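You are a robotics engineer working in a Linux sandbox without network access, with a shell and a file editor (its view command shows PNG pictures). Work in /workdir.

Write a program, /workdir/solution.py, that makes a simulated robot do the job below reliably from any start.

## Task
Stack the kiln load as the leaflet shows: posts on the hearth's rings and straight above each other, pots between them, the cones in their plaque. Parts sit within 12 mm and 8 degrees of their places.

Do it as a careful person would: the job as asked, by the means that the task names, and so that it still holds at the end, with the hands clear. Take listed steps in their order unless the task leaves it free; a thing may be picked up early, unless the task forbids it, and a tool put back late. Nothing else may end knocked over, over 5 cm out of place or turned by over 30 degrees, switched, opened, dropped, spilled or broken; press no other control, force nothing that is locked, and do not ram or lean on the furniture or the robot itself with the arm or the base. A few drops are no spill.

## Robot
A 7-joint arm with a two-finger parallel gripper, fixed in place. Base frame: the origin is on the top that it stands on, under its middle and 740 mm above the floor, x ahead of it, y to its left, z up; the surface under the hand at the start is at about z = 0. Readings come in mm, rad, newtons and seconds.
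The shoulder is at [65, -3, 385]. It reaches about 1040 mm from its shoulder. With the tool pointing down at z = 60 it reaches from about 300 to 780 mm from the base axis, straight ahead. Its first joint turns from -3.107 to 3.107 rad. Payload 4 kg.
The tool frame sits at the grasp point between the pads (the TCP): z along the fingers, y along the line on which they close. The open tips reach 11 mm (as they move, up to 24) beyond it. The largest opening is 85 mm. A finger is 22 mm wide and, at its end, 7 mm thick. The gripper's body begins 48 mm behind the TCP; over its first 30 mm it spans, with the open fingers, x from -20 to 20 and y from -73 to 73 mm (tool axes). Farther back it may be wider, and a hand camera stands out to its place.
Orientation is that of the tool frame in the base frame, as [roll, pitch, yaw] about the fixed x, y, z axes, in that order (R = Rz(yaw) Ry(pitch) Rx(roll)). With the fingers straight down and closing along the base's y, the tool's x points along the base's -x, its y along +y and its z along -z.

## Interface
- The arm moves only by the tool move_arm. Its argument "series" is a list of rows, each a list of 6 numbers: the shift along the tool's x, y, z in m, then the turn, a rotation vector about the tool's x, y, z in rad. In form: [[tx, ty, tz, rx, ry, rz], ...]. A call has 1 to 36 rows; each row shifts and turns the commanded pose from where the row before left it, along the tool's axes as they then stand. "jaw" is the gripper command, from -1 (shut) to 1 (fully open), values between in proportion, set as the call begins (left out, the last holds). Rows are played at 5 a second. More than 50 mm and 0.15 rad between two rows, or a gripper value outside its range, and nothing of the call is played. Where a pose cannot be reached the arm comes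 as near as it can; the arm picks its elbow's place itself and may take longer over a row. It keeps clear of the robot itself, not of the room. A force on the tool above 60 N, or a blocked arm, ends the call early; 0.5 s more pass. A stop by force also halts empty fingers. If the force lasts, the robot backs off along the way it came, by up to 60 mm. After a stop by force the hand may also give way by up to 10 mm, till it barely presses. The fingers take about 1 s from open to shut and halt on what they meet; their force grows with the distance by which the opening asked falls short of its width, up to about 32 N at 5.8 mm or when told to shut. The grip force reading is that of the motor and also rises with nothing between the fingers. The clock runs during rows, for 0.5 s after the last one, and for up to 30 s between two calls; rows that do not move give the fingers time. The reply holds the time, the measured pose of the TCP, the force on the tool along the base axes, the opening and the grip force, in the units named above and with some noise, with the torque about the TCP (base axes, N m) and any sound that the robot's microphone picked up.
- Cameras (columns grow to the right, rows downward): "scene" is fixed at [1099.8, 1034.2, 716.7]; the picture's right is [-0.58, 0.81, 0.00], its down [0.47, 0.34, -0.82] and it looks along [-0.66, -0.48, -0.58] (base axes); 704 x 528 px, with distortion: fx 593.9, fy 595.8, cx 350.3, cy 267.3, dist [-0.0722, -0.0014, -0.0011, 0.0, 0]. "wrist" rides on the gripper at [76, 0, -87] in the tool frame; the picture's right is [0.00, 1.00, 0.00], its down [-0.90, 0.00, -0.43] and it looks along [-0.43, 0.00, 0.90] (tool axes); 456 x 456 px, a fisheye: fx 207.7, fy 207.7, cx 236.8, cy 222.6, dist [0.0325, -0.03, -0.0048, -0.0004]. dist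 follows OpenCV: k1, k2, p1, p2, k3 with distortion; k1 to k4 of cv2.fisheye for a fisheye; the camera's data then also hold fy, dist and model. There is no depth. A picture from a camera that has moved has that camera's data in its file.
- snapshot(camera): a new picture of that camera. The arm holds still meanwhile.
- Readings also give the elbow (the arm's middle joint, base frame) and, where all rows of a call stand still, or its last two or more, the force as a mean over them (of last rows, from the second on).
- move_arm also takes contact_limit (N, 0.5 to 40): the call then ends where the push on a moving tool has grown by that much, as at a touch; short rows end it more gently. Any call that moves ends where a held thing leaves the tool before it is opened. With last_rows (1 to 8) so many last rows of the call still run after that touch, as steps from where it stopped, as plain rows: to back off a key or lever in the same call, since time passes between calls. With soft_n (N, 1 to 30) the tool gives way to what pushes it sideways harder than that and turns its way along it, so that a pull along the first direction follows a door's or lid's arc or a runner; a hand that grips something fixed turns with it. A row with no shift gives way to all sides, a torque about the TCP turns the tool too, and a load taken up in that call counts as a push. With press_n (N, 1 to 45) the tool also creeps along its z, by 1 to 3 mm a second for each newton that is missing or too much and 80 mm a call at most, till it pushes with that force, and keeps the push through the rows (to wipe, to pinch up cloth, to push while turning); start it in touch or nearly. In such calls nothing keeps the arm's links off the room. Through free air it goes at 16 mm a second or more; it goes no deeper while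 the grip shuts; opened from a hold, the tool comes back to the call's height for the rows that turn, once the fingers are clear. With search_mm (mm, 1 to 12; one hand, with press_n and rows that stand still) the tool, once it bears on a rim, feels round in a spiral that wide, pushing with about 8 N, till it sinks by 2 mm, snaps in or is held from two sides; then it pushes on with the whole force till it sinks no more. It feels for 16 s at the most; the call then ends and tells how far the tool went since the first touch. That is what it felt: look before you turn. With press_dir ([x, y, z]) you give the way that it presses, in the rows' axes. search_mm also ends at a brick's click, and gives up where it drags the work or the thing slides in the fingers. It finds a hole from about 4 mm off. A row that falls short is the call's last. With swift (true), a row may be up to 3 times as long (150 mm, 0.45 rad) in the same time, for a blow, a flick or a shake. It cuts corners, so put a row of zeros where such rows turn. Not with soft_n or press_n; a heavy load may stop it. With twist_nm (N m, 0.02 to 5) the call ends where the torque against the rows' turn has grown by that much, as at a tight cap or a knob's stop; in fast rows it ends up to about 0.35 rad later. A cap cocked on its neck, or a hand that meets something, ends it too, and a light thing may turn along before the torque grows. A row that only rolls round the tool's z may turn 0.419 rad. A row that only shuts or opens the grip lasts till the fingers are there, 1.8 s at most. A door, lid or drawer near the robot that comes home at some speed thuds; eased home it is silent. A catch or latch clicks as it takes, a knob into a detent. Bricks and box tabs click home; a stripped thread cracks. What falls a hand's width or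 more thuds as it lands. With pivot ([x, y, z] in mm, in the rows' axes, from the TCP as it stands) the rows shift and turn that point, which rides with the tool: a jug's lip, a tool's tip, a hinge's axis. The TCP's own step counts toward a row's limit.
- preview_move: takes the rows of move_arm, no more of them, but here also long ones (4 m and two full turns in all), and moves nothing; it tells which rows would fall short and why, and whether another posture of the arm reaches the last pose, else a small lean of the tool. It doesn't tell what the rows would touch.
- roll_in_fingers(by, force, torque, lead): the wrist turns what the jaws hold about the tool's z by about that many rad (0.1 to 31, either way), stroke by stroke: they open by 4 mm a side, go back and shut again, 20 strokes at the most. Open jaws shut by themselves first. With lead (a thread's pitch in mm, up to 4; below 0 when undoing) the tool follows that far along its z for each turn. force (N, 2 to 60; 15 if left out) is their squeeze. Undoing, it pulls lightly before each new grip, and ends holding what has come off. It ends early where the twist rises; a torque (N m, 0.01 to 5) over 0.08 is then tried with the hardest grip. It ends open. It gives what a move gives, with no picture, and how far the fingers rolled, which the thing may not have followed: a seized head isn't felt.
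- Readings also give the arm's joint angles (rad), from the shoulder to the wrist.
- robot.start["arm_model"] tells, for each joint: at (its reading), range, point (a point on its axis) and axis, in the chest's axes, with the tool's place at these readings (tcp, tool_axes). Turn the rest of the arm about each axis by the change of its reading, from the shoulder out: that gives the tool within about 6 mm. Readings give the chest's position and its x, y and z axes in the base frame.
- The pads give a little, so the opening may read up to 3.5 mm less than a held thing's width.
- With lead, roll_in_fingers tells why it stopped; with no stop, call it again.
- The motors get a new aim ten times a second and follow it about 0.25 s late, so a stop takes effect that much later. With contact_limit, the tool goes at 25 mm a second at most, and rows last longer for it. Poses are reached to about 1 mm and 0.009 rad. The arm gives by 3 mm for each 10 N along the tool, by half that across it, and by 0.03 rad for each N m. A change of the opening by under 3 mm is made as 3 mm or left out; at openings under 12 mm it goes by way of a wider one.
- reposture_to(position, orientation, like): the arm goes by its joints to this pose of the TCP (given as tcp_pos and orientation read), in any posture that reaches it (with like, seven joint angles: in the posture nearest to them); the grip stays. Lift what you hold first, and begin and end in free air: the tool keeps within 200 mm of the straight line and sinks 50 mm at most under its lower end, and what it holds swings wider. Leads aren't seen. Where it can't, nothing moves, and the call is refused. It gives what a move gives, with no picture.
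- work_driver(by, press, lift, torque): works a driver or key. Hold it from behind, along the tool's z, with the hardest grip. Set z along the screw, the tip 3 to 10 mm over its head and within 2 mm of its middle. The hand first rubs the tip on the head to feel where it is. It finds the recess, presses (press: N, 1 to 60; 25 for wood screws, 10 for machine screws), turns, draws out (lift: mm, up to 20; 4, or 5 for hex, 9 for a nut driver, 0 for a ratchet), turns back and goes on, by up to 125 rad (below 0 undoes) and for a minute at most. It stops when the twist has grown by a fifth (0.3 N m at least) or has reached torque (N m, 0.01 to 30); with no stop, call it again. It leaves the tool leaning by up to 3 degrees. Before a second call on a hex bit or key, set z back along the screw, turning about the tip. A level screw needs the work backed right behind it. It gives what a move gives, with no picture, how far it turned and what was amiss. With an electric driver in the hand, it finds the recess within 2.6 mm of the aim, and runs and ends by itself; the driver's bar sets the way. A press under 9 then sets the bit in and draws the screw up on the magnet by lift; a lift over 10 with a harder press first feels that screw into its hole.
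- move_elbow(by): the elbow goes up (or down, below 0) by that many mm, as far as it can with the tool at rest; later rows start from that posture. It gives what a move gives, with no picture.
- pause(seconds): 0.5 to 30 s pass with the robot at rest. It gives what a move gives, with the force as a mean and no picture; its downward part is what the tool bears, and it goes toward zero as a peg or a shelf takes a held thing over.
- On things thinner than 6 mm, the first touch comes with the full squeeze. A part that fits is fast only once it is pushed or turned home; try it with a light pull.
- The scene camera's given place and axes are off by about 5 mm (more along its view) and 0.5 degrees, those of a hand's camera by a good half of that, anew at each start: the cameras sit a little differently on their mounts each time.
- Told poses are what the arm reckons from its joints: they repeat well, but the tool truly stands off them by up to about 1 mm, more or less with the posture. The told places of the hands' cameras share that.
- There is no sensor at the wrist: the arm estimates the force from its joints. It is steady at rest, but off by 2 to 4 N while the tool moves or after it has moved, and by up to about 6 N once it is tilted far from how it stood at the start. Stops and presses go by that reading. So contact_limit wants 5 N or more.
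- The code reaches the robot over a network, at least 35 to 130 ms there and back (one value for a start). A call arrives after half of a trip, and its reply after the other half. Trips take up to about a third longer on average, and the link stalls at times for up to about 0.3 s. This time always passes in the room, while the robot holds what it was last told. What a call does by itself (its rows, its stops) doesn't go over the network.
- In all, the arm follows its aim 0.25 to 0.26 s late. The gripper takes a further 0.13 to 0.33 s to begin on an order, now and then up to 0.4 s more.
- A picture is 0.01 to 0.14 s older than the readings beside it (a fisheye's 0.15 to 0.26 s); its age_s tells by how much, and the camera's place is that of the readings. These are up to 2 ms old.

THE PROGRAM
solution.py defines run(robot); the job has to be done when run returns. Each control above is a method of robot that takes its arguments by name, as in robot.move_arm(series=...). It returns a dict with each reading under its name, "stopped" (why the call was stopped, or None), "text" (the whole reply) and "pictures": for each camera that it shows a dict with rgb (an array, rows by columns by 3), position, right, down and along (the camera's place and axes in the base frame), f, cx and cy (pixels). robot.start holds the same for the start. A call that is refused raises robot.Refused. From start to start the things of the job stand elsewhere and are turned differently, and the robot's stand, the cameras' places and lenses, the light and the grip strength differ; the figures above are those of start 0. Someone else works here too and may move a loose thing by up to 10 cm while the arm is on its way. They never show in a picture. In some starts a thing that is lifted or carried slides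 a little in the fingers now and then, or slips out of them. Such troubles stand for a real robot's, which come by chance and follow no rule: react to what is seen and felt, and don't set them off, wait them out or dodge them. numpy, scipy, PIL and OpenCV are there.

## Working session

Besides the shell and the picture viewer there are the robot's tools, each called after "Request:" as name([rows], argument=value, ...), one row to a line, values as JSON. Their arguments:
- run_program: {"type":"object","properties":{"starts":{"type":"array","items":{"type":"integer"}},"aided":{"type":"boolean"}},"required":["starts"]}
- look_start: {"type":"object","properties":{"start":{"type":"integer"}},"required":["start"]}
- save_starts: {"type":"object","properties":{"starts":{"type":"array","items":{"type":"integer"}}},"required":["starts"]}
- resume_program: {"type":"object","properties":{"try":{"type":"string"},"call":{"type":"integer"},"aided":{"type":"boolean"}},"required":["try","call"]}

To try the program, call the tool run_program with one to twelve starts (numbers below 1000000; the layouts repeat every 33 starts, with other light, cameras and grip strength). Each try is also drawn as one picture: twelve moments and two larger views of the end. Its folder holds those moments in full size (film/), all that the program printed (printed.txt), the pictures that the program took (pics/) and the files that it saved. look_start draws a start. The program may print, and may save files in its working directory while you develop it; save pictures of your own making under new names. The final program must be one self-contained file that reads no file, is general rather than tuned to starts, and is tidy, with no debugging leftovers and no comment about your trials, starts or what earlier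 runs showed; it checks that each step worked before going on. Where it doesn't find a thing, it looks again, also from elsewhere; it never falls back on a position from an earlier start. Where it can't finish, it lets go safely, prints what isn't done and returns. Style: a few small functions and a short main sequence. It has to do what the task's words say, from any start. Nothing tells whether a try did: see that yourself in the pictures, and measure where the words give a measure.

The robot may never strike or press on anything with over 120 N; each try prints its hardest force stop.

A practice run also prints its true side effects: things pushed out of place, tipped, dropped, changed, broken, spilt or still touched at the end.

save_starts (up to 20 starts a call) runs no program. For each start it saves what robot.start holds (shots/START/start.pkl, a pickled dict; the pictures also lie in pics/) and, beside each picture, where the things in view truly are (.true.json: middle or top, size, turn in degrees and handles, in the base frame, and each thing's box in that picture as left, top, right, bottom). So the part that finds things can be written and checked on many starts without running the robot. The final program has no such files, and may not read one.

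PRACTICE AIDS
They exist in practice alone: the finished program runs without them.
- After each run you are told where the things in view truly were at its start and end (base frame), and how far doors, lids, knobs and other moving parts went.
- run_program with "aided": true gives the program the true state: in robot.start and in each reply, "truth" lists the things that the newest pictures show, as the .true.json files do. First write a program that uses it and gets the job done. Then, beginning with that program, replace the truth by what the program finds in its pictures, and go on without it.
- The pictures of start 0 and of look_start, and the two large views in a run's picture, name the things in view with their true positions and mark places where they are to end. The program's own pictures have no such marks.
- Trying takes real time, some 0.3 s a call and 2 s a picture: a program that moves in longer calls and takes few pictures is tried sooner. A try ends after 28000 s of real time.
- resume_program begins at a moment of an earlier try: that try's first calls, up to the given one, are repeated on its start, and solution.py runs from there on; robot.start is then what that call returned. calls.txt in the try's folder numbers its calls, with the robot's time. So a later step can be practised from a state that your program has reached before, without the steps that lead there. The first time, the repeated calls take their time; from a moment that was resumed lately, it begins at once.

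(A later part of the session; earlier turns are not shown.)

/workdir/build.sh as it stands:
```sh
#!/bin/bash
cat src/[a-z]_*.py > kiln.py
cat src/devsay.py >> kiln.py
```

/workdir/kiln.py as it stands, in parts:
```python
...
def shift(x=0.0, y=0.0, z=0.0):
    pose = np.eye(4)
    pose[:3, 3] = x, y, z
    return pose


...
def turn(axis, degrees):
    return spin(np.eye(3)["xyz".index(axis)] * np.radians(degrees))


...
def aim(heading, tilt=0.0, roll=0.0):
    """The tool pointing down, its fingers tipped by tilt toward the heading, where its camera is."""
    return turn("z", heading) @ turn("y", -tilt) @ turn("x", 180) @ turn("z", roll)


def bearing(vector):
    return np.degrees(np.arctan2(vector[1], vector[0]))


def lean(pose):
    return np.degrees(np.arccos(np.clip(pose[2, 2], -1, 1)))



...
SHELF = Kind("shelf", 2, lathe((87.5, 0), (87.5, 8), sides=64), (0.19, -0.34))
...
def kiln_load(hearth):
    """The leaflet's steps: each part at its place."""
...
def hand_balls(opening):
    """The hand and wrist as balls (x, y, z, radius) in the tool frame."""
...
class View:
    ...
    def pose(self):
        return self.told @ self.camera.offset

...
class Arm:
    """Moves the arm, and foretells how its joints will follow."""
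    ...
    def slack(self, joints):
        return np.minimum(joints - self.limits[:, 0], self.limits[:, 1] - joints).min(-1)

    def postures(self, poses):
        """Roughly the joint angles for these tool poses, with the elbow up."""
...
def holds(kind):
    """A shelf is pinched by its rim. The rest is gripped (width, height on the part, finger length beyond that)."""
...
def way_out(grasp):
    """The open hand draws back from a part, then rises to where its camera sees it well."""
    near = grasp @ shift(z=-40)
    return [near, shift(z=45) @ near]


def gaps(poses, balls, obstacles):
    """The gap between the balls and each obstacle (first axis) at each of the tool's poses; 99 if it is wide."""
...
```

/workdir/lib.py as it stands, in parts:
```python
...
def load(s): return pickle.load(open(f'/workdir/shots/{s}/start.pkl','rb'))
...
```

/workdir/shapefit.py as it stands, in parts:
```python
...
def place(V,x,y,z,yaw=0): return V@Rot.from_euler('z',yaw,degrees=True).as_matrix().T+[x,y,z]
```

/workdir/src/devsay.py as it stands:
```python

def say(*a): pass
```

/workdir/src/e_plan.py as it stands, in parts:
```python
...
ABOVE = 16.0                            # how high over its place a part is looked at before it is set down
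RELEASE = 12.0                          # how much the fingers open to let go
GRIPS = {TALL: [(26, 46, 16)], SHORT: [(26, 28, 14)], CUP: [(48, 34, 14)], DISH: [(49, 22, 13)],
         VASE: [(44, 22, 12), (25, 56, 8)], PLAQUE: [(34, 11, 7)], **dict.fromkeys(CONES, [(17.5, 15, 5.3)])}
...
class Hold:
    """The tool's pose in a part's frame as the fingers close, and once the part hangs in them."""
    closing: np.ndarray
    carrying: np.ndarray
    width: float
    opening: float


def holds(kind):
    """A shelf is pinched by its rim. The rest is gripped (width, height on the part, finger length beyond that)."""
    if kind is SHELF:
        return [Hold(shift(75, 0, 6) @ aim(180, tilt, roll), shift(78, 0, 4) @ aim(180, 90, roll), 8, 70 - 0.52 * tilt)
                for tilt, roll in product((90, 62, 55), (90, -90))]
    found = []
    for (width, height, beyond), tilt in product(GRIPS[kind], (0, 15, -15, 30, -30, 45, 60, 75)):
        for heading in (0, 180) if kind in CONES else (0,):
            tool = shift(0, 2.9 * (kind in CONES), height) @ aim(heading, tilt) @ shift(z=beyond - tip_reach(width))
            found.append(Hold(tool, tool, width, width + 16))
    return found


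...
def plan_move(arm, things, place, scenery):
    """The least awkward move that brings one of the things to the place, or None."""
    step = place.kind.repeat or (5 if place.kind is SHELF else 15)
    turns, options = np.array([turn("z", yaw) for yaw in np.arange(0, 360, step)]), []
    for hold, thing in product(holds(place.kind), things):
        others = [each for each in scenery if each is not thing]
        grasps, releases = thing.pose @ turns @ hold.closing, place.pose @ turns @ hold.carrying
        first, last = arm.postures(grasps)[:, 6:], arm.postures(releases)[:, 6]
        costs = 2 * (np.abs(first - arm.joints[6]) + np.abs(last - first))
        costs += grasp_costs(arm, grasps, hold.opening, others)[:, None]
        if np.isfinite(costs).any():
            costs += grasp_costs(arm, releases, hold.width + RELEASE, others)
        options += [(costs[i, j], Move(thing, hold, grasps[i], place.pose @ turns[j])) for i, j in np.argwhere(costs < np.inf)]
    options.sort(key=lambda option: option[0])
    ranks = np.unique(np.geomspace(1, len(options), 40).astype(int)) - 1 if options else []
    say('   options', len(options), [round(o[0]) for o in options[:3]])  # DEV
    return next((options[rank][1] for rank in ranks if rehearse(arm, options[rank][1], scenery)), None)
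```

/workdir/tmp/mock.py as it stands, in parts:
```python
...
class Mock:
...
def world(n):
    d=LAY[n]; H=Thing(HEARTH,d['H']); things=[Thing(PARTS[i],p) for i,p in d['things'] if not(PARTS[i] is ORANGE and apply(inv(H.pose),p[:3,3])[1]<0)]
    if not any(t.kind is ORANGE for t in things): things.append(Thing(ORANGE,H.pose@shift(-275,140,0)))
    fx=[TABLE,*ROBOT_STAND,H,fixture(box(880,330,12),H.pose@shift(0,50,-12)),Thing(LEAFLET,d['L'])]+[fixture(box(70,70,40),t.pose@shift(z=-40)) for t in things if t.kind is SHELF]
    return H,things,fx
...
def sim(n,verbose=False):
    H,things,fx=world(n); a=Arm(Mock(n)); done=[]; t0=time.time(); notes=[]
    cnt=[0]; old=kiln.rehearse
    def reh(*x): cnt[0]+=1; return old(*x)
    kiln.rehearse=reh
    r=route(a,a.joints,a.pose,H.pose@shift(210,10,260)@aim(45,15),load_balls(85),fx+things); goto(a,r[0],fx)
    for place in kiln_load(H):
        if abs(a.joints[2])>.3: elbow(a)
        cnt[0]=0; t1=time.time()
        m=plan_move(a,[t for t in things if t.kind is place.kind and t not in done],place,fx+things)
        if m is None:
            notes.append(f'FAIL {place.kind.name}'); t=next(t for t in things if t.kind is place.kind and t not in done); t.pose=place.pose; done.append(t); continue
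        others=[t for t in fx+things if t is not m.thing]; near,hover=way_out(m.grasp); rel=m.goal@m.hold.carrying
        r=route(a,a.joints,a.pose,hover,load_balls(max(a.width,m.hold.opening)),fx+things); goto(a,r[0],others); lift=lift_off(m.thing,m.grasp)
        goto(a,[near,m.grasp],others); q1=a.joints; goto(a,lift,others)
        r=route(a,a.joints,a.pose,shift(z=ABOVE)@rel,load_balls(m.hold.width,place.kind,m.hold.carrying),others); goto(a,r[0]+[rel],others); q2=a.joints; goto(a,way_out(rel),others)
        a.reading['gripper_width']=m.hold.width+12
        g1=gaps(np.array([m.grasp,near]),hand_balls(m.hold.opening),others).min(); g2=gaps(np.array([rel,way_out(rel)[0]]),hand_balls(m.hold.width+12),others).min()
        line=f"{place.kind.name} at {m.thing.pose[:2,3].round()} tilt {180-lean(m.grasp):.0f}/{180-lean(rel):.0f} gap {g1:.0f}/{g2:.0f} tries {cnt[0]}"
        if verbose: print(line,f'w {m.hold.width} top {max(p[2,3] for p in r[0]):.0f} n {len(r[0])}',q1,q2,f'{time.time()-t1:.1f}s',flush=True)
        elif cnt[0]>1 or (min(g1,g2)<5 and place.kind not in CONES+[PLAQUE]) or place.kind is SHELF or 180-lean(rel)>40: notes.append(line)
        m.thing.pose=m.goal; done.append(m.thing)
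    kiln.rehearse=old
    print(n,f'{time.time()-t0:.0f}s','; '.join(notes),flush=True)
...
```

```bash
cd /workdir && cat > tmp/t6.py <<'E'
import sys; sys.path.insert(0,'tmp')
from mock import *
n=int(sys.argv[1]); H,things,fx=world(n); a=Arm(Mock(n)); load=kiln_load(H)
def upto(k):
    done=[]
    for p in load[:k]:
        if p.kind is SHELF: t=max([t for t in things if t.kind is SHELF and t not in done],key=lambda t:norm(t.pose[:2,3]))
        else: t=next(t for t in things if t.kind is p.kind and t not in done)
        t.pose=p.pose; done.append(t)
    return done
k=int(sys.argv[2]); done=upto(k)
def show(poses,op,obs,lab):
    for az,g in zip(range(0,360,5),poses):
        ways=np.array([g,g@shift(z=-20),*way_out(g),shift(z=25)@g,shift(z=50)@g]); q=a.postures(ways); sl=a.slack(q).min()
        if sl>.0:
            room=gaps(ways,hand_balls(op),obs).min(-1); i=room.argmin()
            print('  ',lab,az,q[0],f'slack {sl:.2f} gap {room[i]:.1f} {obs[i].kind.name} {obs[i].pose[:3,3].round()}')
turns=np.array([turn('z',y) for y in range(0,360,5)])
for h in holds(SHELF)[:2]: show(load[k].pose@turns@h.carrying,20,fx+things,'place')
for t in things:
    if t.kind is SHELF and t not in done and norm(t.pose[:2,3])>600:
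        for h in holds(SHELF)[2::2]: show(t.pose@turns@h.closing,h.opening,[x for x in fx+things if x is not t],f'pick {180-lean(h.closing):.0f}')
E
python3 tmp/t6.py 0 6
```

```text
   place 145 [1.45 1.66 0.   0.77 1.19 1.89 2.23] slack 0.08 gap -13.2 tall post [392. 433.  48.]
   place 150 [1.48 1.6  0.   0.95 1.21 1.81 2.12] slack 0.18 gap -13.2 tall post [392. 433.  48.]
   place 155 [1.5  1.56 0.   1.11 1.24 1.74 2.02] slack 0.25 gap -13.2 tall post [392. 433.  48.]
   place 160 [1.52 1.52 0.   1.25 1.29 1.68 1.92] slack 0.32 gap -12.6 tall post [392. 433.  48.]
   place 165 [1.54 1.5  0.   1.38 1.35 1.63 1.82] slack 0.38 gap -6.9 tall post [392. 433.  48.]
   place 170 [1.55 1.48 0.   1.51 1.42 1.59 1.72] slack 0.42 gap -1.2 tall post [392. 433.  48.]
   place 175 [1.56 1.47 0.   1.62 1.49 1.57 1.62] slack 0.46 gap -7.0 short post [302. 400.  12.]
   place 180 [1.56 1.47 0.   1.73 1.58 1.57 1.51] slack 0.47 gap -7.0 short post [302. 400.  12.]
   place 185 [1.56 1.48 0.   1.83 1.67 1.59 1.4 ] slack 0.45 gap -7.0 short post [302. 400.  12.]
   place 190 [1.55 1.5  0.   1.92 1.76 1.63 1.3 ] slack 0.42 gap 0.4 short post [302. 400.  12.]
   place 195 [1.52 1.53 0.   2.01 1.86 1.69 1.2 ] slack 0.35 gap 0.8 cup [405. 374.  48.]
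   place 200 [1.47 1.57 0.   2.08 1.97 1.78 1.11] slack 0.26 gap -6.0 short post [302. 325.  12.]
   place 205 [1.41 1.61 0.   2.15 2.08 1.9  1.04] slack 0.14 gap -27.5 fixture [13. 40. 65.]
   place 245 [ 0.21  1.62  0.    2.16 -2.12  1.94  2.11] slack 0.10 gap -38.1 leaflet [479. 235.   0.]
   place 250 [ 0.14  1.58  0.    2.1  -2.    1.81  2.06] slack 0.23 gap -38.5 leaflet [479. 235.   0.]
   place 255 [ 0.09  1.54  0.    2.03 -1.89  1.71  1.97] slack 0.33 gap -39.5 leaflet [479. 235.   0.]
   place 260 [ 0.06  1.51  0.    1.95 -1.79  1.64  1.88] slack 0.40 gap -39.3 leaflet [479. 235.   0.]
   place 265 [ 0.04  1.49  0.    1.86 -1.69  1.6   1.77] slack 0.45 gap -38.6 leaflet [479. 235.   0.]
   place 270 [ 0.03  1.47  0.    1.76 -1.6   1.57  1.66] slack 0.47 gap -38.6 leaflet [479. 235.   0.]
   place 275 [ 0.03  1.47  0.    1.65 -1.52  1.57  1.55] slack 0.46 gap -39.2 leaflet [479. 235.   0.]
   place 280 [ 0.04  1.48  0.    1.54 -1.44  1.59  1.45] slack 0.44 gap -39.7 leaflet [479. 235.   0.]
   place 285 [ 0.05  1.49  0.    1.42 -1.37  1.62  1.35] slack 0.39 gap -38.5 leaflet [479. 235.   0.]
   place 290 [ 0.07  1.51  0.    1.29 -1.3   1.66  1.25] slack 0.34 gap -37.7 leaflet [479. 235.   0.]
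   place 295 [ 0.09  1.54  0.    1.15 -1.25  1.72  1.15] slack 0.27 gap -39.8 leaflet [479. 235.   0.]
   place 300 [ 0.11  1.59  0.    1.   -1.21  1.79  1.05] slack 0.20 gap -38.6 leaflet [479. 235.   0.]
   place 305 [ 0.13  1.64  0.    0.82 -1.19  1.86  0.95] slack 0.11 gap -38.7 leaflet [479. 235.   0.]
   place 145 [ 1.45  1.66  0.    0.77  1.19  1.89 -0.91] slack 0.08 gap -13.2 tall post [392. 433.  48.]
   place 150 [ 1.48  1.6   0.    0.95  1.21  1.81 -1.02] slack 0.18 gap -13.2 tall post [392. 433.  48.]
   place 155 [ 1.5   1.56  0.    1.11  1.24  1.74 -1.12] slack 0.25 gap -13.2 tall post [392. 433.  48.]
   place 160 [ 1.52  1.52  0.    1.25  1.29  1.68 -1.22] slack 0.32 gap -12.6 tall post [392. 433.  48.]
   place 165 [ 1.54  1.5   0.    1.38  1.35  1.63 -1.32] slack 0.38 gap -6.9 tall post [392. 433.  48.]
   place 170 [ 1.55  1.48  0.    1.51  1.42  1.59 -1.42] slack 0.42 gap -1.2 tall post [392. 433.  48.]
   place 175 [ 1.56  1.47  0.    1.62  1.49  1.57 -1.52] slack 0.46 gap -7.0 short post [302. 400.  12.]
   place 180 [ 1.56  1.47  0.    1.73  1.58  1.57 -1.63] slack 0.47 gap -7.0 short post [302. 400.  12.]
   place 185 [ 1.56  1.48  0.    1.83  1.67  1.59 -1.74] slack 0.45 gap -7.0 short post [302. 400.  12.]
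   place 190 [ 1.55  1.5   0.    1.92  1.76  1.63 -1.85] slack 0.42 gap 0.4 short post [302. 400.  12.]
   place 195 [ 1.52  1.53  0.    2.01  1.86  1.69 -1.95] slack 0.35 gap 0.8 cup [405. 374.  48.]
   place 200 [ 1.47  1.57  0.    2.08  1.97  1.78 -2.03] slack 0.26 gap -6.0 short post [302. 325.  12.]
   place 205 [ 1.41  1.61  0.    2.15  2.08  1.9  -2.1 ] slack 0.14 gap -27.5 fixture [13. 40. 65.]
   place 245 [ 0.21  1.62  0.    2.16 -2.12  1.94 -1.03] slack 0.10 gap -38.1 leaflet [479. 235.   0.]
   place 250 [ 0.14  1.58  0.    2.1  -2.    1.81 -1.09] slack 0.23 gap -38.5 leaflet [479. 235.   0.]
   place 255 [ 0.09  1.54  0.    2.03 -1.89  1.71 -1.17] slack 0.33 gap -39.5 leaflet [479. 235.   0.]
   place 260 [ 0.06  1.51  0.    1.95 -1.79  1.64 -1.27] slack 0.40 gap -39.3 leaflet [479. 235.   0.]
   place 265 [ 0.04  1.49  0.    1.86 -1.69  1.6  -1.37] slack 0.45 gap -38.6 leaflet [479. 235.   0.]
   place 270 [ 0.03  1.47  0.    1.76 -1.6   1.57 -1.48] slack 0.47 gap -38.6 leaflet [479. 235.   0.]
   place 275 [ 0.03  1.47  0.    1.65 -1.52  1.57 -1.59] slack 0.46 gap -39.2 leaflet [479. 235.   0.]
   place 280 [ 0.04  1.48  0.    1.54 -1.44  1.59 -1.69] slack 0.44 gap -39.7 leaflet [479. 235.   0.]
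   place 285 [ 0.05  1.49  0.    1.42 -1.37  1.62 -1.79] slack 0.39 gap -38.5 leaflet [479. 235.   0.]
   place 290 [ 0.07  1.51  0.    1.29 -1.3   1.66 -1.89] slack 0.34 gap -37.7 leaflet [479. 235.   0.]
   place 295 [ 0.09  1.54  0.    1.15 -1.25  1.72 -1.99] slack 0.27 gap -39.8 leaflet [479. 235.   0.]
   place 300 [ 0.11  1.59  0.    1.   -1.21  1.79 -2.09] slack 0.20 gap -38.6 leaflet [479. 235.   0.]
   place 305 [ 0.13  1.64  0.    0.82 -1.19  1.86 -2.19] slack 0.11 gap -38.7 leaflet [479. 235.   0.]
   pick 62 150 [0.9  1.71 0.   0.25 1.16 1.27 2.84] slack 0.21 gap 12.7 fixture [450. 450.   0.]
   pick 62 155 [0.89 1.57 0.   0.62 1.28 1.11 2.65] slack 0.39 gap 7.6 tall post [508. 433.  48.]
   pick 62 160 [0.88 1.49 0.   0.84 1.41 1.   2.52] slack 0.51 gap 8.5 tall post [508. 433.  48.]
   pick 62 165 [0.86 1.43 0.   1.01 1.56 0.92 2.39] slack 0.62 gap 12.7 fixture [450. 450.   0.]
   pick 62 170 [0.84 1.39 0.   1.15 1.73 0.86 2.26] slack 0.74 gap 12.7 fixture [450. 450.   0.]
   pick 62 175 [0.81 1.35 0.   1.26 1.91 0.82 2.13] slack 0.85 gap 12.7 fixture [450. 450.   0.]
   pick 62 180 [0.77 1.33 0.   1.36 2.11 0.8  2.01] slack 0.87 gap 12.7 fixture [450. 450.   0.]
   pick 62 185 [ 0.73  1.31  0.    1.44 -0.84 -0.79 -1.25] slack 0.89 gap 12.7 fixture [450. 450.   0.]
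   pick 62 190 [ 0.68  1.29  0.    1.51 -0.64 -0.8  -1.34] slack 0.84 gap 12.7 fixture [450. 450.   0.]
   pick 62 195 [ 0.62  1.28  0.    1.56 -0.45 -0.81 -1.43] slack 0.78 gap 12.7 fixture [450. 450.   0.]
   pick 62 200 [ 0.56  1.28  0.    1.59 -0.26 -0.82 -1.49] slack 0.75 gap 12.7 fixture [450. 450.   0.]
   pick 62 205 [ 0.5   1.28  0.    1.6  -0.08 -0.82 -1.55] slack 0.73 gap 12.7 fixture [450. 450.   0.]
   pick 62 210 [ 0.44  1.28  0.    1.6   0.1  -0.82 -1.6 ] slack 0.73 gap 12.7 fixture [450. 450.   0.]
   pick 62 215 [ 0.38  1.28  0.    1.59  0.28 -0.81 -1.66] slack 0.75 gap 2.4 leaflet [479. 235.   0.]
   pick 62 220 [ 0.32  1.29  0.    1.55  0.47 -0.8  -1.73] slack 0.79 gap -15.5 leaflet [479. 235.   0.]
   pick 62 225 [ 0.26  1.3   0.    1.5   0.66 -0.79 -1.81] slack 0.84 gap -35.9 leaflet [479. 235.   0.]
   pick 62 230 [ 0.22  1.31  0.    1.43  0.86 -0.79 -1.91] slack 0.89 gap -39.6 leaflet [479. 235.   0.]
   pick 62 235 [ 0.17  1.33  0.    1.35 -2.08  0.8   1.12] slack 0.87 gap -38.7 leaflet [479. 235.   0.]
   pick 62 240 [ 0.14  1.36  0.    1.25 -1.89  0.82  0.99] slack 0.84 gap -38.3 leaflet [479. 235.   0.]
   pick 62 245 [ 0.11  1.39  0.    1.13 -1.7   0.87  0.86] slack 0.81 gap -38.8 leaflet [479. 235.   0.]
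   pick 62 250 [ 0.08  1.44  0.    0.99 -1.54  0.93  0.74] slack 0.76 gap -30.3 leaflet [479. 235.   0.]
   pick 62 255 [ 0.07  1.5   0.    0.82 -1.39  1.02  0.61] slack 0.70 gap -8.2 leaflet [479. 235.   0.]
   pick 62 260 [ 0.05  1.58  0.    0.59 -1.26  1.13  0.47] slack 0.55 gap 9.5 leaflet [479. 235.   0.]
   pick 62 265 [ 0.05  1.76  0.    0.15 -1.14  1.3   0.24] slack 0.12 gap 13.6 fixture [450. 450.   0.]
   pick 55 150 [0.87 1.63 0.   0.34 1.04 1.21 2.9 ] slack 0.16 gap 11.6 fixture [800. 380.  12.]
   pick 55 155 [0.86 1.51 0.   0.65 1.15 1.05 2.75] slack 0.27 gap 11.9 fixture [450. 450.   0.]
   pick 55 160 [0.85 1.44 0.   0.85 1.27 0.93 2.65] slack 0.36 gap 11.9 fixture [450. 450.   0.]
   pick 55 165 [0.83 1.38 0.   1.01 1.41 0.83 2.54] slack 0.46 gap 11.9 fixture [450. 450.   0.]
   pick 55 170 [0.81 1.34 0.   1.14 1.57 0.75 2.43] slack 0.56 gap 11.9 fixture [450. 450.   0.]
   pick 55 175 [0.78 1.3  0.   1.25 1.76 0.69 2.3 ] slack 0.67 gap 11.9 fixture [450. 450.   0.]
   pick 55 180 [0.75 1.27 0.   1.34 1.97 0.65 2.17] slack 0.80 gap 11.9 fixture [450. 450.   0.]
   pick 55 185 [0.71 1.25 0.   1.42 2.19 0.62 2.04] slack 0.85 gap 11.9 fixture [450. 450.   0.]
   pick 55 190 [ 0.66  1.24  0.    1.48 -0.73 -0.61 -1.23] slack 0.88 gap 11.9 fixture [450. 450.   0.]
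   pick 55 195 [ 0.61  1.23  0.    1.53 -0.51 -0.61 -1.34] slack 0.83 gap 11.9 fixture [450. 450.   0.]
   pick 55 200 [ 0.56  1.22  0.    1.56 -0.3  -0.61 -1.44] slack 0.80 gap 11.9 fixture [450. 450.   0.]
   pick 55 205 [ 0.5   1.22  0.    1.57 -0.09 -0.61 -1.53] slack 0.78 gap 11.9 fixture [450. 450.   0.]
   pick 55 210 [ 0.44  1.22  0.    1.57  0.12 -0.61 -1.62] slack 0.78 gap 11.6 fixture [800. 380.  12.]
   pick 55 215 [ 0.39  1.22  0.    1.55  0.33 -0.61 -1.71] slack 0.80 gap 11.5 fixture [800. 380.  12.]
   pick 55 220 [ 0.33  1.23  0.    1.52  0.54 -0.61 -1.81] slack 0.83 gap 7.1 leaflet [479. 235.   0.]
   pick 55 225 [ 0.28  1.24  0.    1.47  0.76 -0.61 -1.93] slack 0.89 gap -3.7 leaflet [479. 235.   0.]
   pick 55 230 [ 0.24  1.26  0.    1.41 -2.16  0.62  1.09] slack 0.88 gap -21.2 leaflet [479. 235.   0.]
   pick 55 235 [ 0.2   1.28  0.    1.33 -1.94  0.65  0.95] slack 0.92 gap -36.8 leaflet [479. 235.   0.]
   pick 55 240 [ 0.16  1.31  0.    1.24 -1.74  0.7   0.82] slack 0.89 gap -37.8 leaflet [479. 235.   0.]
   pick 55 245 [ 0.14  1.34  0.    1.12 -1.55  0.76  0.7 ] slack 0.86 gap -38.4 leaflet [479. 235.   0.]
   pick 55 250 [ 0.11  1.39  0.    0.99 -1.39  0.84  0.59] slack 0.81 gap -31.7 leaflet [479. 235.   0.]
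   pick 55 255 [ 0.1   1.44  0.    0.83 -1.25  0.94  0.48] slack 0.76 gap -8.8 leaflet [479. 235.   0.]
   pick 55 260 [ 0.08  1.52  0.    0.62 -1.13  1.07  0.37] slack 0.58 gap 11.9 fixture [450. 450.   0.]
   pick 55 265 [ 0.07  1.66  0.    0.27 -1.03  1.24  0.22] slack 0.23 gap 11.9 fixture [450. 450.   0.]
```

```bash
cd /workdir && python3 - <<'E'
s=open('src/e_plan.py').read()
s=s.replace('''    """The tool's pose in a part's frame as the fingers close, and once the part hangs in them."""
    closing: np.ndarray
    carrying: np.ndarray
    width: float
    opening: float
''','''    """The tool's pose in a part's frame as the fingers close and once it hangs in them, and the fingers' widths."""
    closing: np.ndarray
    carrying: np.ndarray
    width: float
    opening: float
    release: float
''')
s=s.replace('''        return [Hold(shift(75, 0, 6) @ aim(180, tilt, roll), shift(78, 0, 4) @ aim(180, 90, roll), 8, 70 - 0.52 * tilt)
''','''        return [Hold(shift(81, 0, 6) @ aim(180, tilt, roll), shift(84, 0, 4) @ aim(180, 90, roll), 8, 70 - tilt / 2, 34)
''')
s=s.replace("Hold(tool, tool, width, width + 16)","Hold(tool, tool, width, width + 16, width + 12)")
s=s.replace("RELEASE = 12.0                          # how much the fingers open to let go\n","SHELF_SLOPE = shift(x=-70) @ turn(\"y\", -4) @ shift(x=70)    # far side first, which keeps the knuckles off the board\n")
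s=s.replace('''    step = place.kind.repeat or (5 if place.kind is SHELF else 15)
    turns, options = np.array([turn("z", yaw) for yaw in np.arange(0, 360, step)]), []
''','''    step, slope = (3, SHELF_SLOPE) if place.kind is SHELF else (place.kind.repeat or 15, np.eye(4))
    turns, options = np.array([turn("z", yaw) for yaw in np.arange(0, 360, step)]), []
    goals = place.pose @ turns @ slope
''').replace("place.pose @ turns @ hold.carrying","goals @ hold.carrying").replace("hold.width + RELEASE","hold.release").replace("place.pose @ turns[j]","goals[j]")
open('src/e_plan.py','w').write(s)
s=open('tmp/mock.py').read()
s=s.replace("m=plan_move(a,[t for t in things if t.kind is place.kind and t not in done],place,fx+things)","sp=[t for t in things if t.kind is place.kind and t not in done]\n        if place.kind is SHELF: sp=[max(sp,key=lambda t:norm(t.pose[:2,3]))]\n        m=plan_move(a,sp,place,fx+things)").replace("m.hold.width+12","m.hold.release").replace("m.thing.pose=m.goal;","m.thing.pose=place.pose if place.kind is SHELF else m.goal;")
s=s.replace('''gap {g1:.0f}''','''az {(bearing(m.grasp[:3,2])+180-bearing(H.pose[:3,0]))%360:.0f}/{(bearing(rel[:3,2])+180-bearing(H.pose[:3,0]))%360:.0f} gap {g1:.0f}''')
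open('tmp/mock.py','w').write(s)
E
./build.sh; export OMP_NUM_THREADS=1; (python3 tmp/mock.py 0 2 3 4 5 6 7 8 9 10 11 12 13 14 15 16 > tmp/o1.txt 2>&1 &  python3 tmp/mock.py 17 18 19 20 21 22 23 24 25 26 27 28 29 30 31 32 34 > tmp/o2.txt 2>&1; wait); cat tmp/o1.txt tmp/o2.txt
```

```text
Still running in the background as job /tmp/bash_jobs.1000/d4f992005f15 (pid 2967).
```

```bash
cd /workdir && cat tmp/o1.txt tmp/o2.txt
```

```text
0 58s shelf at [800. 380.] tilt 55/86 az 216/192 gap 12/3 tries 29; short post at [302. 475.] tilt 0/0 az 165/120 gap 15/15 tries 18; short post at [302. 400.] tilt 15/15 az 165/210 gap 14/13 tries 25; FAIL short post; dish at [210. 486.] tilt 0/0 az 150/120 gap 12/11 tries 4; FAIL dish; dish at [ 82. 601.] tilt 0/0 az 180/120 gap 12/11 tries 8; FAIL shelf; vase at [610. 591.] tilt 30/30 az 195/195 gap 46/46 tries 13; vase at [706. 574.] tilt 45/45 az 225/150 gap 45/45 tries 13; plaque at [299. 581.] tilt 15/15 az 257/180 gap 4/4 tries 3; yellow cone at [ 68. 543.] tilt 0/0 az 81/90 gap 11/2 tries 7; orange cone at [185. 551.] tilt 0/0 az 102/90 gap 11/2 tries 3; purple cone at [120. 540.] tilt 0/0 az 89/90 gap 11/2 tries 3
2 58s shelf at [800. 380.] tilt 62/86 az 180/186 gap 12/3 tries 19; short post at [302. 475.] tilt 0/0 az 30/15 gap 15/15 tries 4; short post at [302. 400.] tilt 0/0 az 135/120 gap 15/15 tries 11; FAIL short post; FAIL dish; dish at [417. 589.] tilt 15/15 az 180/225 gap 11/10 tries 30; dish at [132. 620.] tilt 8/30 az 153/225 gap 11/9 tries 5; FAIL shelf; vase at [514. 570.] tilt 15/15 az 180/195 gap 18/47 tries 17; vase at [665. 572.] tilt 30/30 az 195/165 gap 46/46 tries 13; plaque at [287. 566.] tilt 15/15 az 180/180 gap 4/4 tries 6; FAIL yellow cone; FAIL orange cone; FAIL purple cone
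3 151s shelf at [700. 380.] tilt 62/86 az 258/189 gap 13/3 tries 2; FAIL short post; FAIL short post; FAIL short post; FAIL dish; FAIL dish; FAIL dish; FAIL shelf; FAIL vase; FAIL vase; FAIL plaque; FAIL yellow cone; FAIL orange cone; FAIL purple cone
4 66s shelf at [800. 280.] tilt 62/86 az 189/180 gap 12/4 tries 18; short post at [302. 375.] tilt 0/0 az 15/345 gap 15/15 tries 3; short post at [302. 300.] tilt 15/15 az 135/150 gap 14/13 tries 17; short post at [302. 225.] tilt 15/15 az 75/30 gap 10/13 tries 11; FAIL dish; FAIL dish; dish at [378. 487.] tilt 30/30 az 195/225 gap 9/9 tries 31; FAIL shelf; vase at [635. 497.] tilt 15/15 az 210/195 gap 48/47 tries 13; vase at [806. 423.] tilt 30/30 az 210/135 gap 46/46 tries 2; plaque at [287. 465.] tilt 0/0 az 90/90 gap 6/5 tries 2; yellow cone at [ 46. 434.] tilt 0/0 az 138/90 gap 11/2 tries 6; orange cone at [175. 440.] tilt 0/0 az 89/90 gap 11/2 tries 2; purple cone at [119. 440.] tilt 0/0 az 85/90 gap 11/2 tries 3
5 78s shelf at [800. 380.] tilt 62/86 az 186/189 gap 12/3 tries 18; short post at [302. 475.] tilt 0/0 az 135/90 gap 14/15 tries 19; FAIL short post; dish at [237. 489.] tilt 0/0 az 165/120 gap 12/11 tries 14; FAIL dish; FAIL dish; FAIL shelf; vase at [531. 593.] tilt 15/15 az 210/195 gap 46/47 tries 13; vase at [681. 595.] tilt 30/30 az 210/150 gap 46/46 tries 13; plaque at [277. 581.] tilt 15/15 az 185/180 gap 4/4 tries 6; FAIL yellow cone; FAIL orange cone; FAIL purple cone
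6 66s shelf at [800. 380.] tilt 62/86 az 186/189 gap 12/3 tries 18; short post at [302. 475.] tilt 0/0 az 165/135 gap 15/15 tries 15; FAIL short post; FAIL dish; dish at [474. 593.] tilt 30/30 az 165/195 gap 9/9 tries 33; dish at [237. 407.] tilt 0/0 az 150/105 gap 11/11 tries 21; FAIL shelf; vase at [651. 567.] tilt 30/30 az 225/195 gap 35/46 tries 13; FAIL vase; plaque at [290. 569.] tilt 15/15 az 180/180 gap 4/4 tries 7; FAIL yellow cone; FAIL orange cone; FAIL purple cone
7 54s shelf at [800. 380.] tilt 55/86 az 189/189 gap 12/3 tries 18; short post at [302. 475.] tilt 0/0 az 30/15 gap 15/15 tries 4; short post at [302. 400.] tilt 0/0 az 120/45 gap 12/15 tries 24; short post at [307. 316.] tilt 15/15 az 135/135 gap 14/13 tries 18; dish at [237. 407.] tilt 0/0 az 135/105 gap 12/11 tries 14; FAIL dish; FAIL dish; FAIL shelf; vase at [572. 587.] tilt 15/15 az 225/210 gap 40/47 tries 4; vase at [655. 591.] tilt 30/30 az 210/180 gap 46/46 tries 8; plaque at [286. 566.] tilt 15/15 az 180/180 gap 4/4 tries 6; FAIL yellow cone; FAIL orange cone; FAIL purple cone
8 25s shelf at [800. 380.] tilt 62/86 az 198/183 gap 12/3 tries 26; short post at [302. 475.] tilt 0/0 az 90/75 gap 14/15 tries 5; shelf at [100. 380.] tilt 55/86 az 336/177 gap 12/4 tries 16
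17 61s shelf at [800. 380.] tilt 62/86 az 180/186 gap 12/3 tries 18; short post at [302. 475.] tilt 0/0 az 30/15 gap 15/15 tries 4; short post at [302. 400.] tilt 0/0 az 45/15 gap 15/15 tries 20; short post at [302. 325.] tilt 0/0 az 150/90 gap 15/15 tries 22; dish at [191. 605.] tilt 0/0 az 135/105 gap 12/11 tries 13; FAIL dish; dish at [219. 482.] tilt 30/30 az 270/225 gap 4/9 tries 34; FAIL shelf; vase at [528. 606.] tilt 15/15 az 225/210 gap 44/47 tries 9; vase at [721. 597.] tilt 45/45 az 210/150 gap 45/45 tries 6; plaque at [299. 568.] tilt 0/0 az 90/90 gap 6/5 tries 2; yellow cone at [ 76. 542.] tilt 0/0 az 87/90 gap 11/2 tries 4; orange cone at [187. 542.] tilt 0/0 az 89/90 gap 11/2 tries 2; purple cone at [131. 540.] tilt 0/0 az 108/90 gap 11/2 tries 3
18 46s shelf at [800. 380.] tilt 62/86 az 186/189 gap 12/3 tries 19; short post at [302. 475.] tilt 0/0 az 165/135 gap 15/15 tries 15; FAIL short post; FAIL dish; FAIL dish; dish at [ 74. 622.] tilt 0/30 az 177/225 gap 10/9 tries 4; FAIL shelf; vase at [673. 578.] tilt 30/30 az 210/195 gap 46/46 tries 7; vase at [838. 565.] tilt 60/60 az 195/300 gap 44/16 tries 15
19 68s shelf at [800. 380.] tilt 55/86 az 183/189 gap 12/3 tries 18; short post at [302. 475.] tilt 0/0 az 30/15 gap 15/15 tries 4; short post at [302. 400.] tilt 0/0 az 135/120 gap 15/15 tries 11; FAIL short post; dish at [108. 613.] tilt 15/15 az 225/180 gap 11/10 tries 24; FAIL dish; dish at [235. 448.] tilt 0/0 az 150/120 gap 12/11 tries 11; FAIL shelf; vase at [667. 599.] tilt 30/30 az 210/195 gap 38/46 tries 7; vase at [738. 567.] tilt 45/45 az 210/135 gap 45/45 tries 14; plaque at [286. 565.] tilt 0/0 az 90/90 gap 6/5 tries 2; FAIL yellow cone; orange cone at [185. 549.] tilt 0/0 az 152/90 gap 11/2 tries 2; purple cone at [119. 540.] tilt 0/0 az 88/90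 gap 11/2 tries 3
20 33s shelf at [800. 380.] tilt 62/86 az 195/180 gap 12/4 tries 17; shelf at [100. 380.] tilt 55/86 az 333/180 gap 12/2 tries 19; vase at [592. 602.] tilt 30/30 az 195/195 gap 41/46 tries 2; vase at [712. 612.] tilt 45/45 az 240/300 gap 45/22 tries 1
21 71s shelf at [800. 380.] tilt 62/86 az 180/180 gap 12/4 tries 12; short post at [312. 388.] tilt 0/0 az 105/75 gap 12/15 tries 20; short post at [302. 325.] tilt 0/0 az 135/120 gap 12/15 tries 25; FAIL dish; dish at [217. 412.] tilt 15/15 az 180/180 gap 3/6 tries 34; dish at [101. 592.] tilt 0/0 az 180/120 gap 12/11 tries 5; FAIL shelf; vase at [654. 577.] tilt 30/30 az 195/195 gap 46/46 tries 12; vase at [824. 514.] tilt 45/45 az 210/165 gap 45/45 tries 2; plaque at [285. 566.] tilt 15/15 az 180/180 gap 4/4 tries 6; yellow cone at [ 65. 540.] tilt 0/0 az 92/90 gap 11/2 tries 6; orange cone at [175. 540.] tilt 0/0 az 89/90 gap 11/2 tries 2; purple cone at [118. 538.] tilt 0/0 az 95/90 gap 11/2 tries 3
22 58s shelf at [800. 380.] tilt 62/86 az 195/186 gap 12/3 tries 21; short post at [302. 475.] tilt 0/0 az 30/15 gap 15/15 tries 4; short post at [302. 400.] tilt 0/0 az 135/120 gap 15/15 tries 11; FAIL short post; FAIL dish; FAIL dish; FAIL dish; FAIL shelf; vase at [688. 590.] tilt 30/30 az 210/150 gap 29/46 tries 15; vase at [751. 583.] tilt 45/45 az 225/150 gap 45/45 tries 6; plaque at [285. 566.] tilt 0/0 az 90/90 gap 6/5 tries 2; yellow cone at [ 71. 522.] tilt 0/0 az 111/90 gap 11/2 tries 3; orange cone at [175. 540.] tilt 0/0 az 93/90 gap 11/2 tries 3; purple cone at [120. 540.] tilt 0/0 az 88/90 gap 11/2 tries 3
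23 57s cup at [776. 514.] tilt 45/45 az 180/315 gap 5/8 tries 6; shelf at [800. 380.] tilt 62/86 az 177/189 gap 9/3 tries 30; short post at [302. 475.] tilt 0/0 az 285/255 gap 15/15 tries 16; shelf at [100. 380.] tilt 55/86 az 336/177 gap 12/4 tries 15; FAIL vase; vase at [668. 593.] tilt 30/30 az 210/135 gap 40/46 tries 25
Traceback (most recent call last):
  File "/workdir/tmp/mock.py", line 52, in <module>
    for n in sys.argv[1:]: sim(int(n),len(sys.argv)==2)
                           ~~~^^^^^^^^^^^^^^^^^^^^^^^^^
  File "/workdir/tmp/mock.py", line 42, in sim
    r=route(a,a.joints,a.pose,shift(z=ABOVE)@rel,load_balls(m.hold.width,place.kind,m.hold.carrying),others); goto(a,r[0]+[rel],others); q2=a.joints; goto(a,way_out(rel),others)
                                                                                                                                                      ~~~~^^^^^^^^^^^^^^^^^^^^^^^
  File "/workdir/tmp/mock.py", line 13, in goto
    q=a.foretell(a.joints,through([a.pose,*way]),obs); a.reading={**a.reading,'joint angles':q}; a.pose=way[-1]
  File "/workdir/kiln.py", line 528, in foretell
    links, least = [], min(0.08, self.slack(joints) - 0.01)
                                 ~~~~~~~~~~^^^^^^^^
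  File "/workdir/kiln.py", line 504, in slack
    return np.minimum(joints - self.limits[:, 0], self.limits[:, 1] - joints).min(-1)
                      ~~~~~~~^~~~~~~~~~~~~~~~~~~
TypeError: unsupported operand type(s) for -: 'NoneType' and 'float'
```

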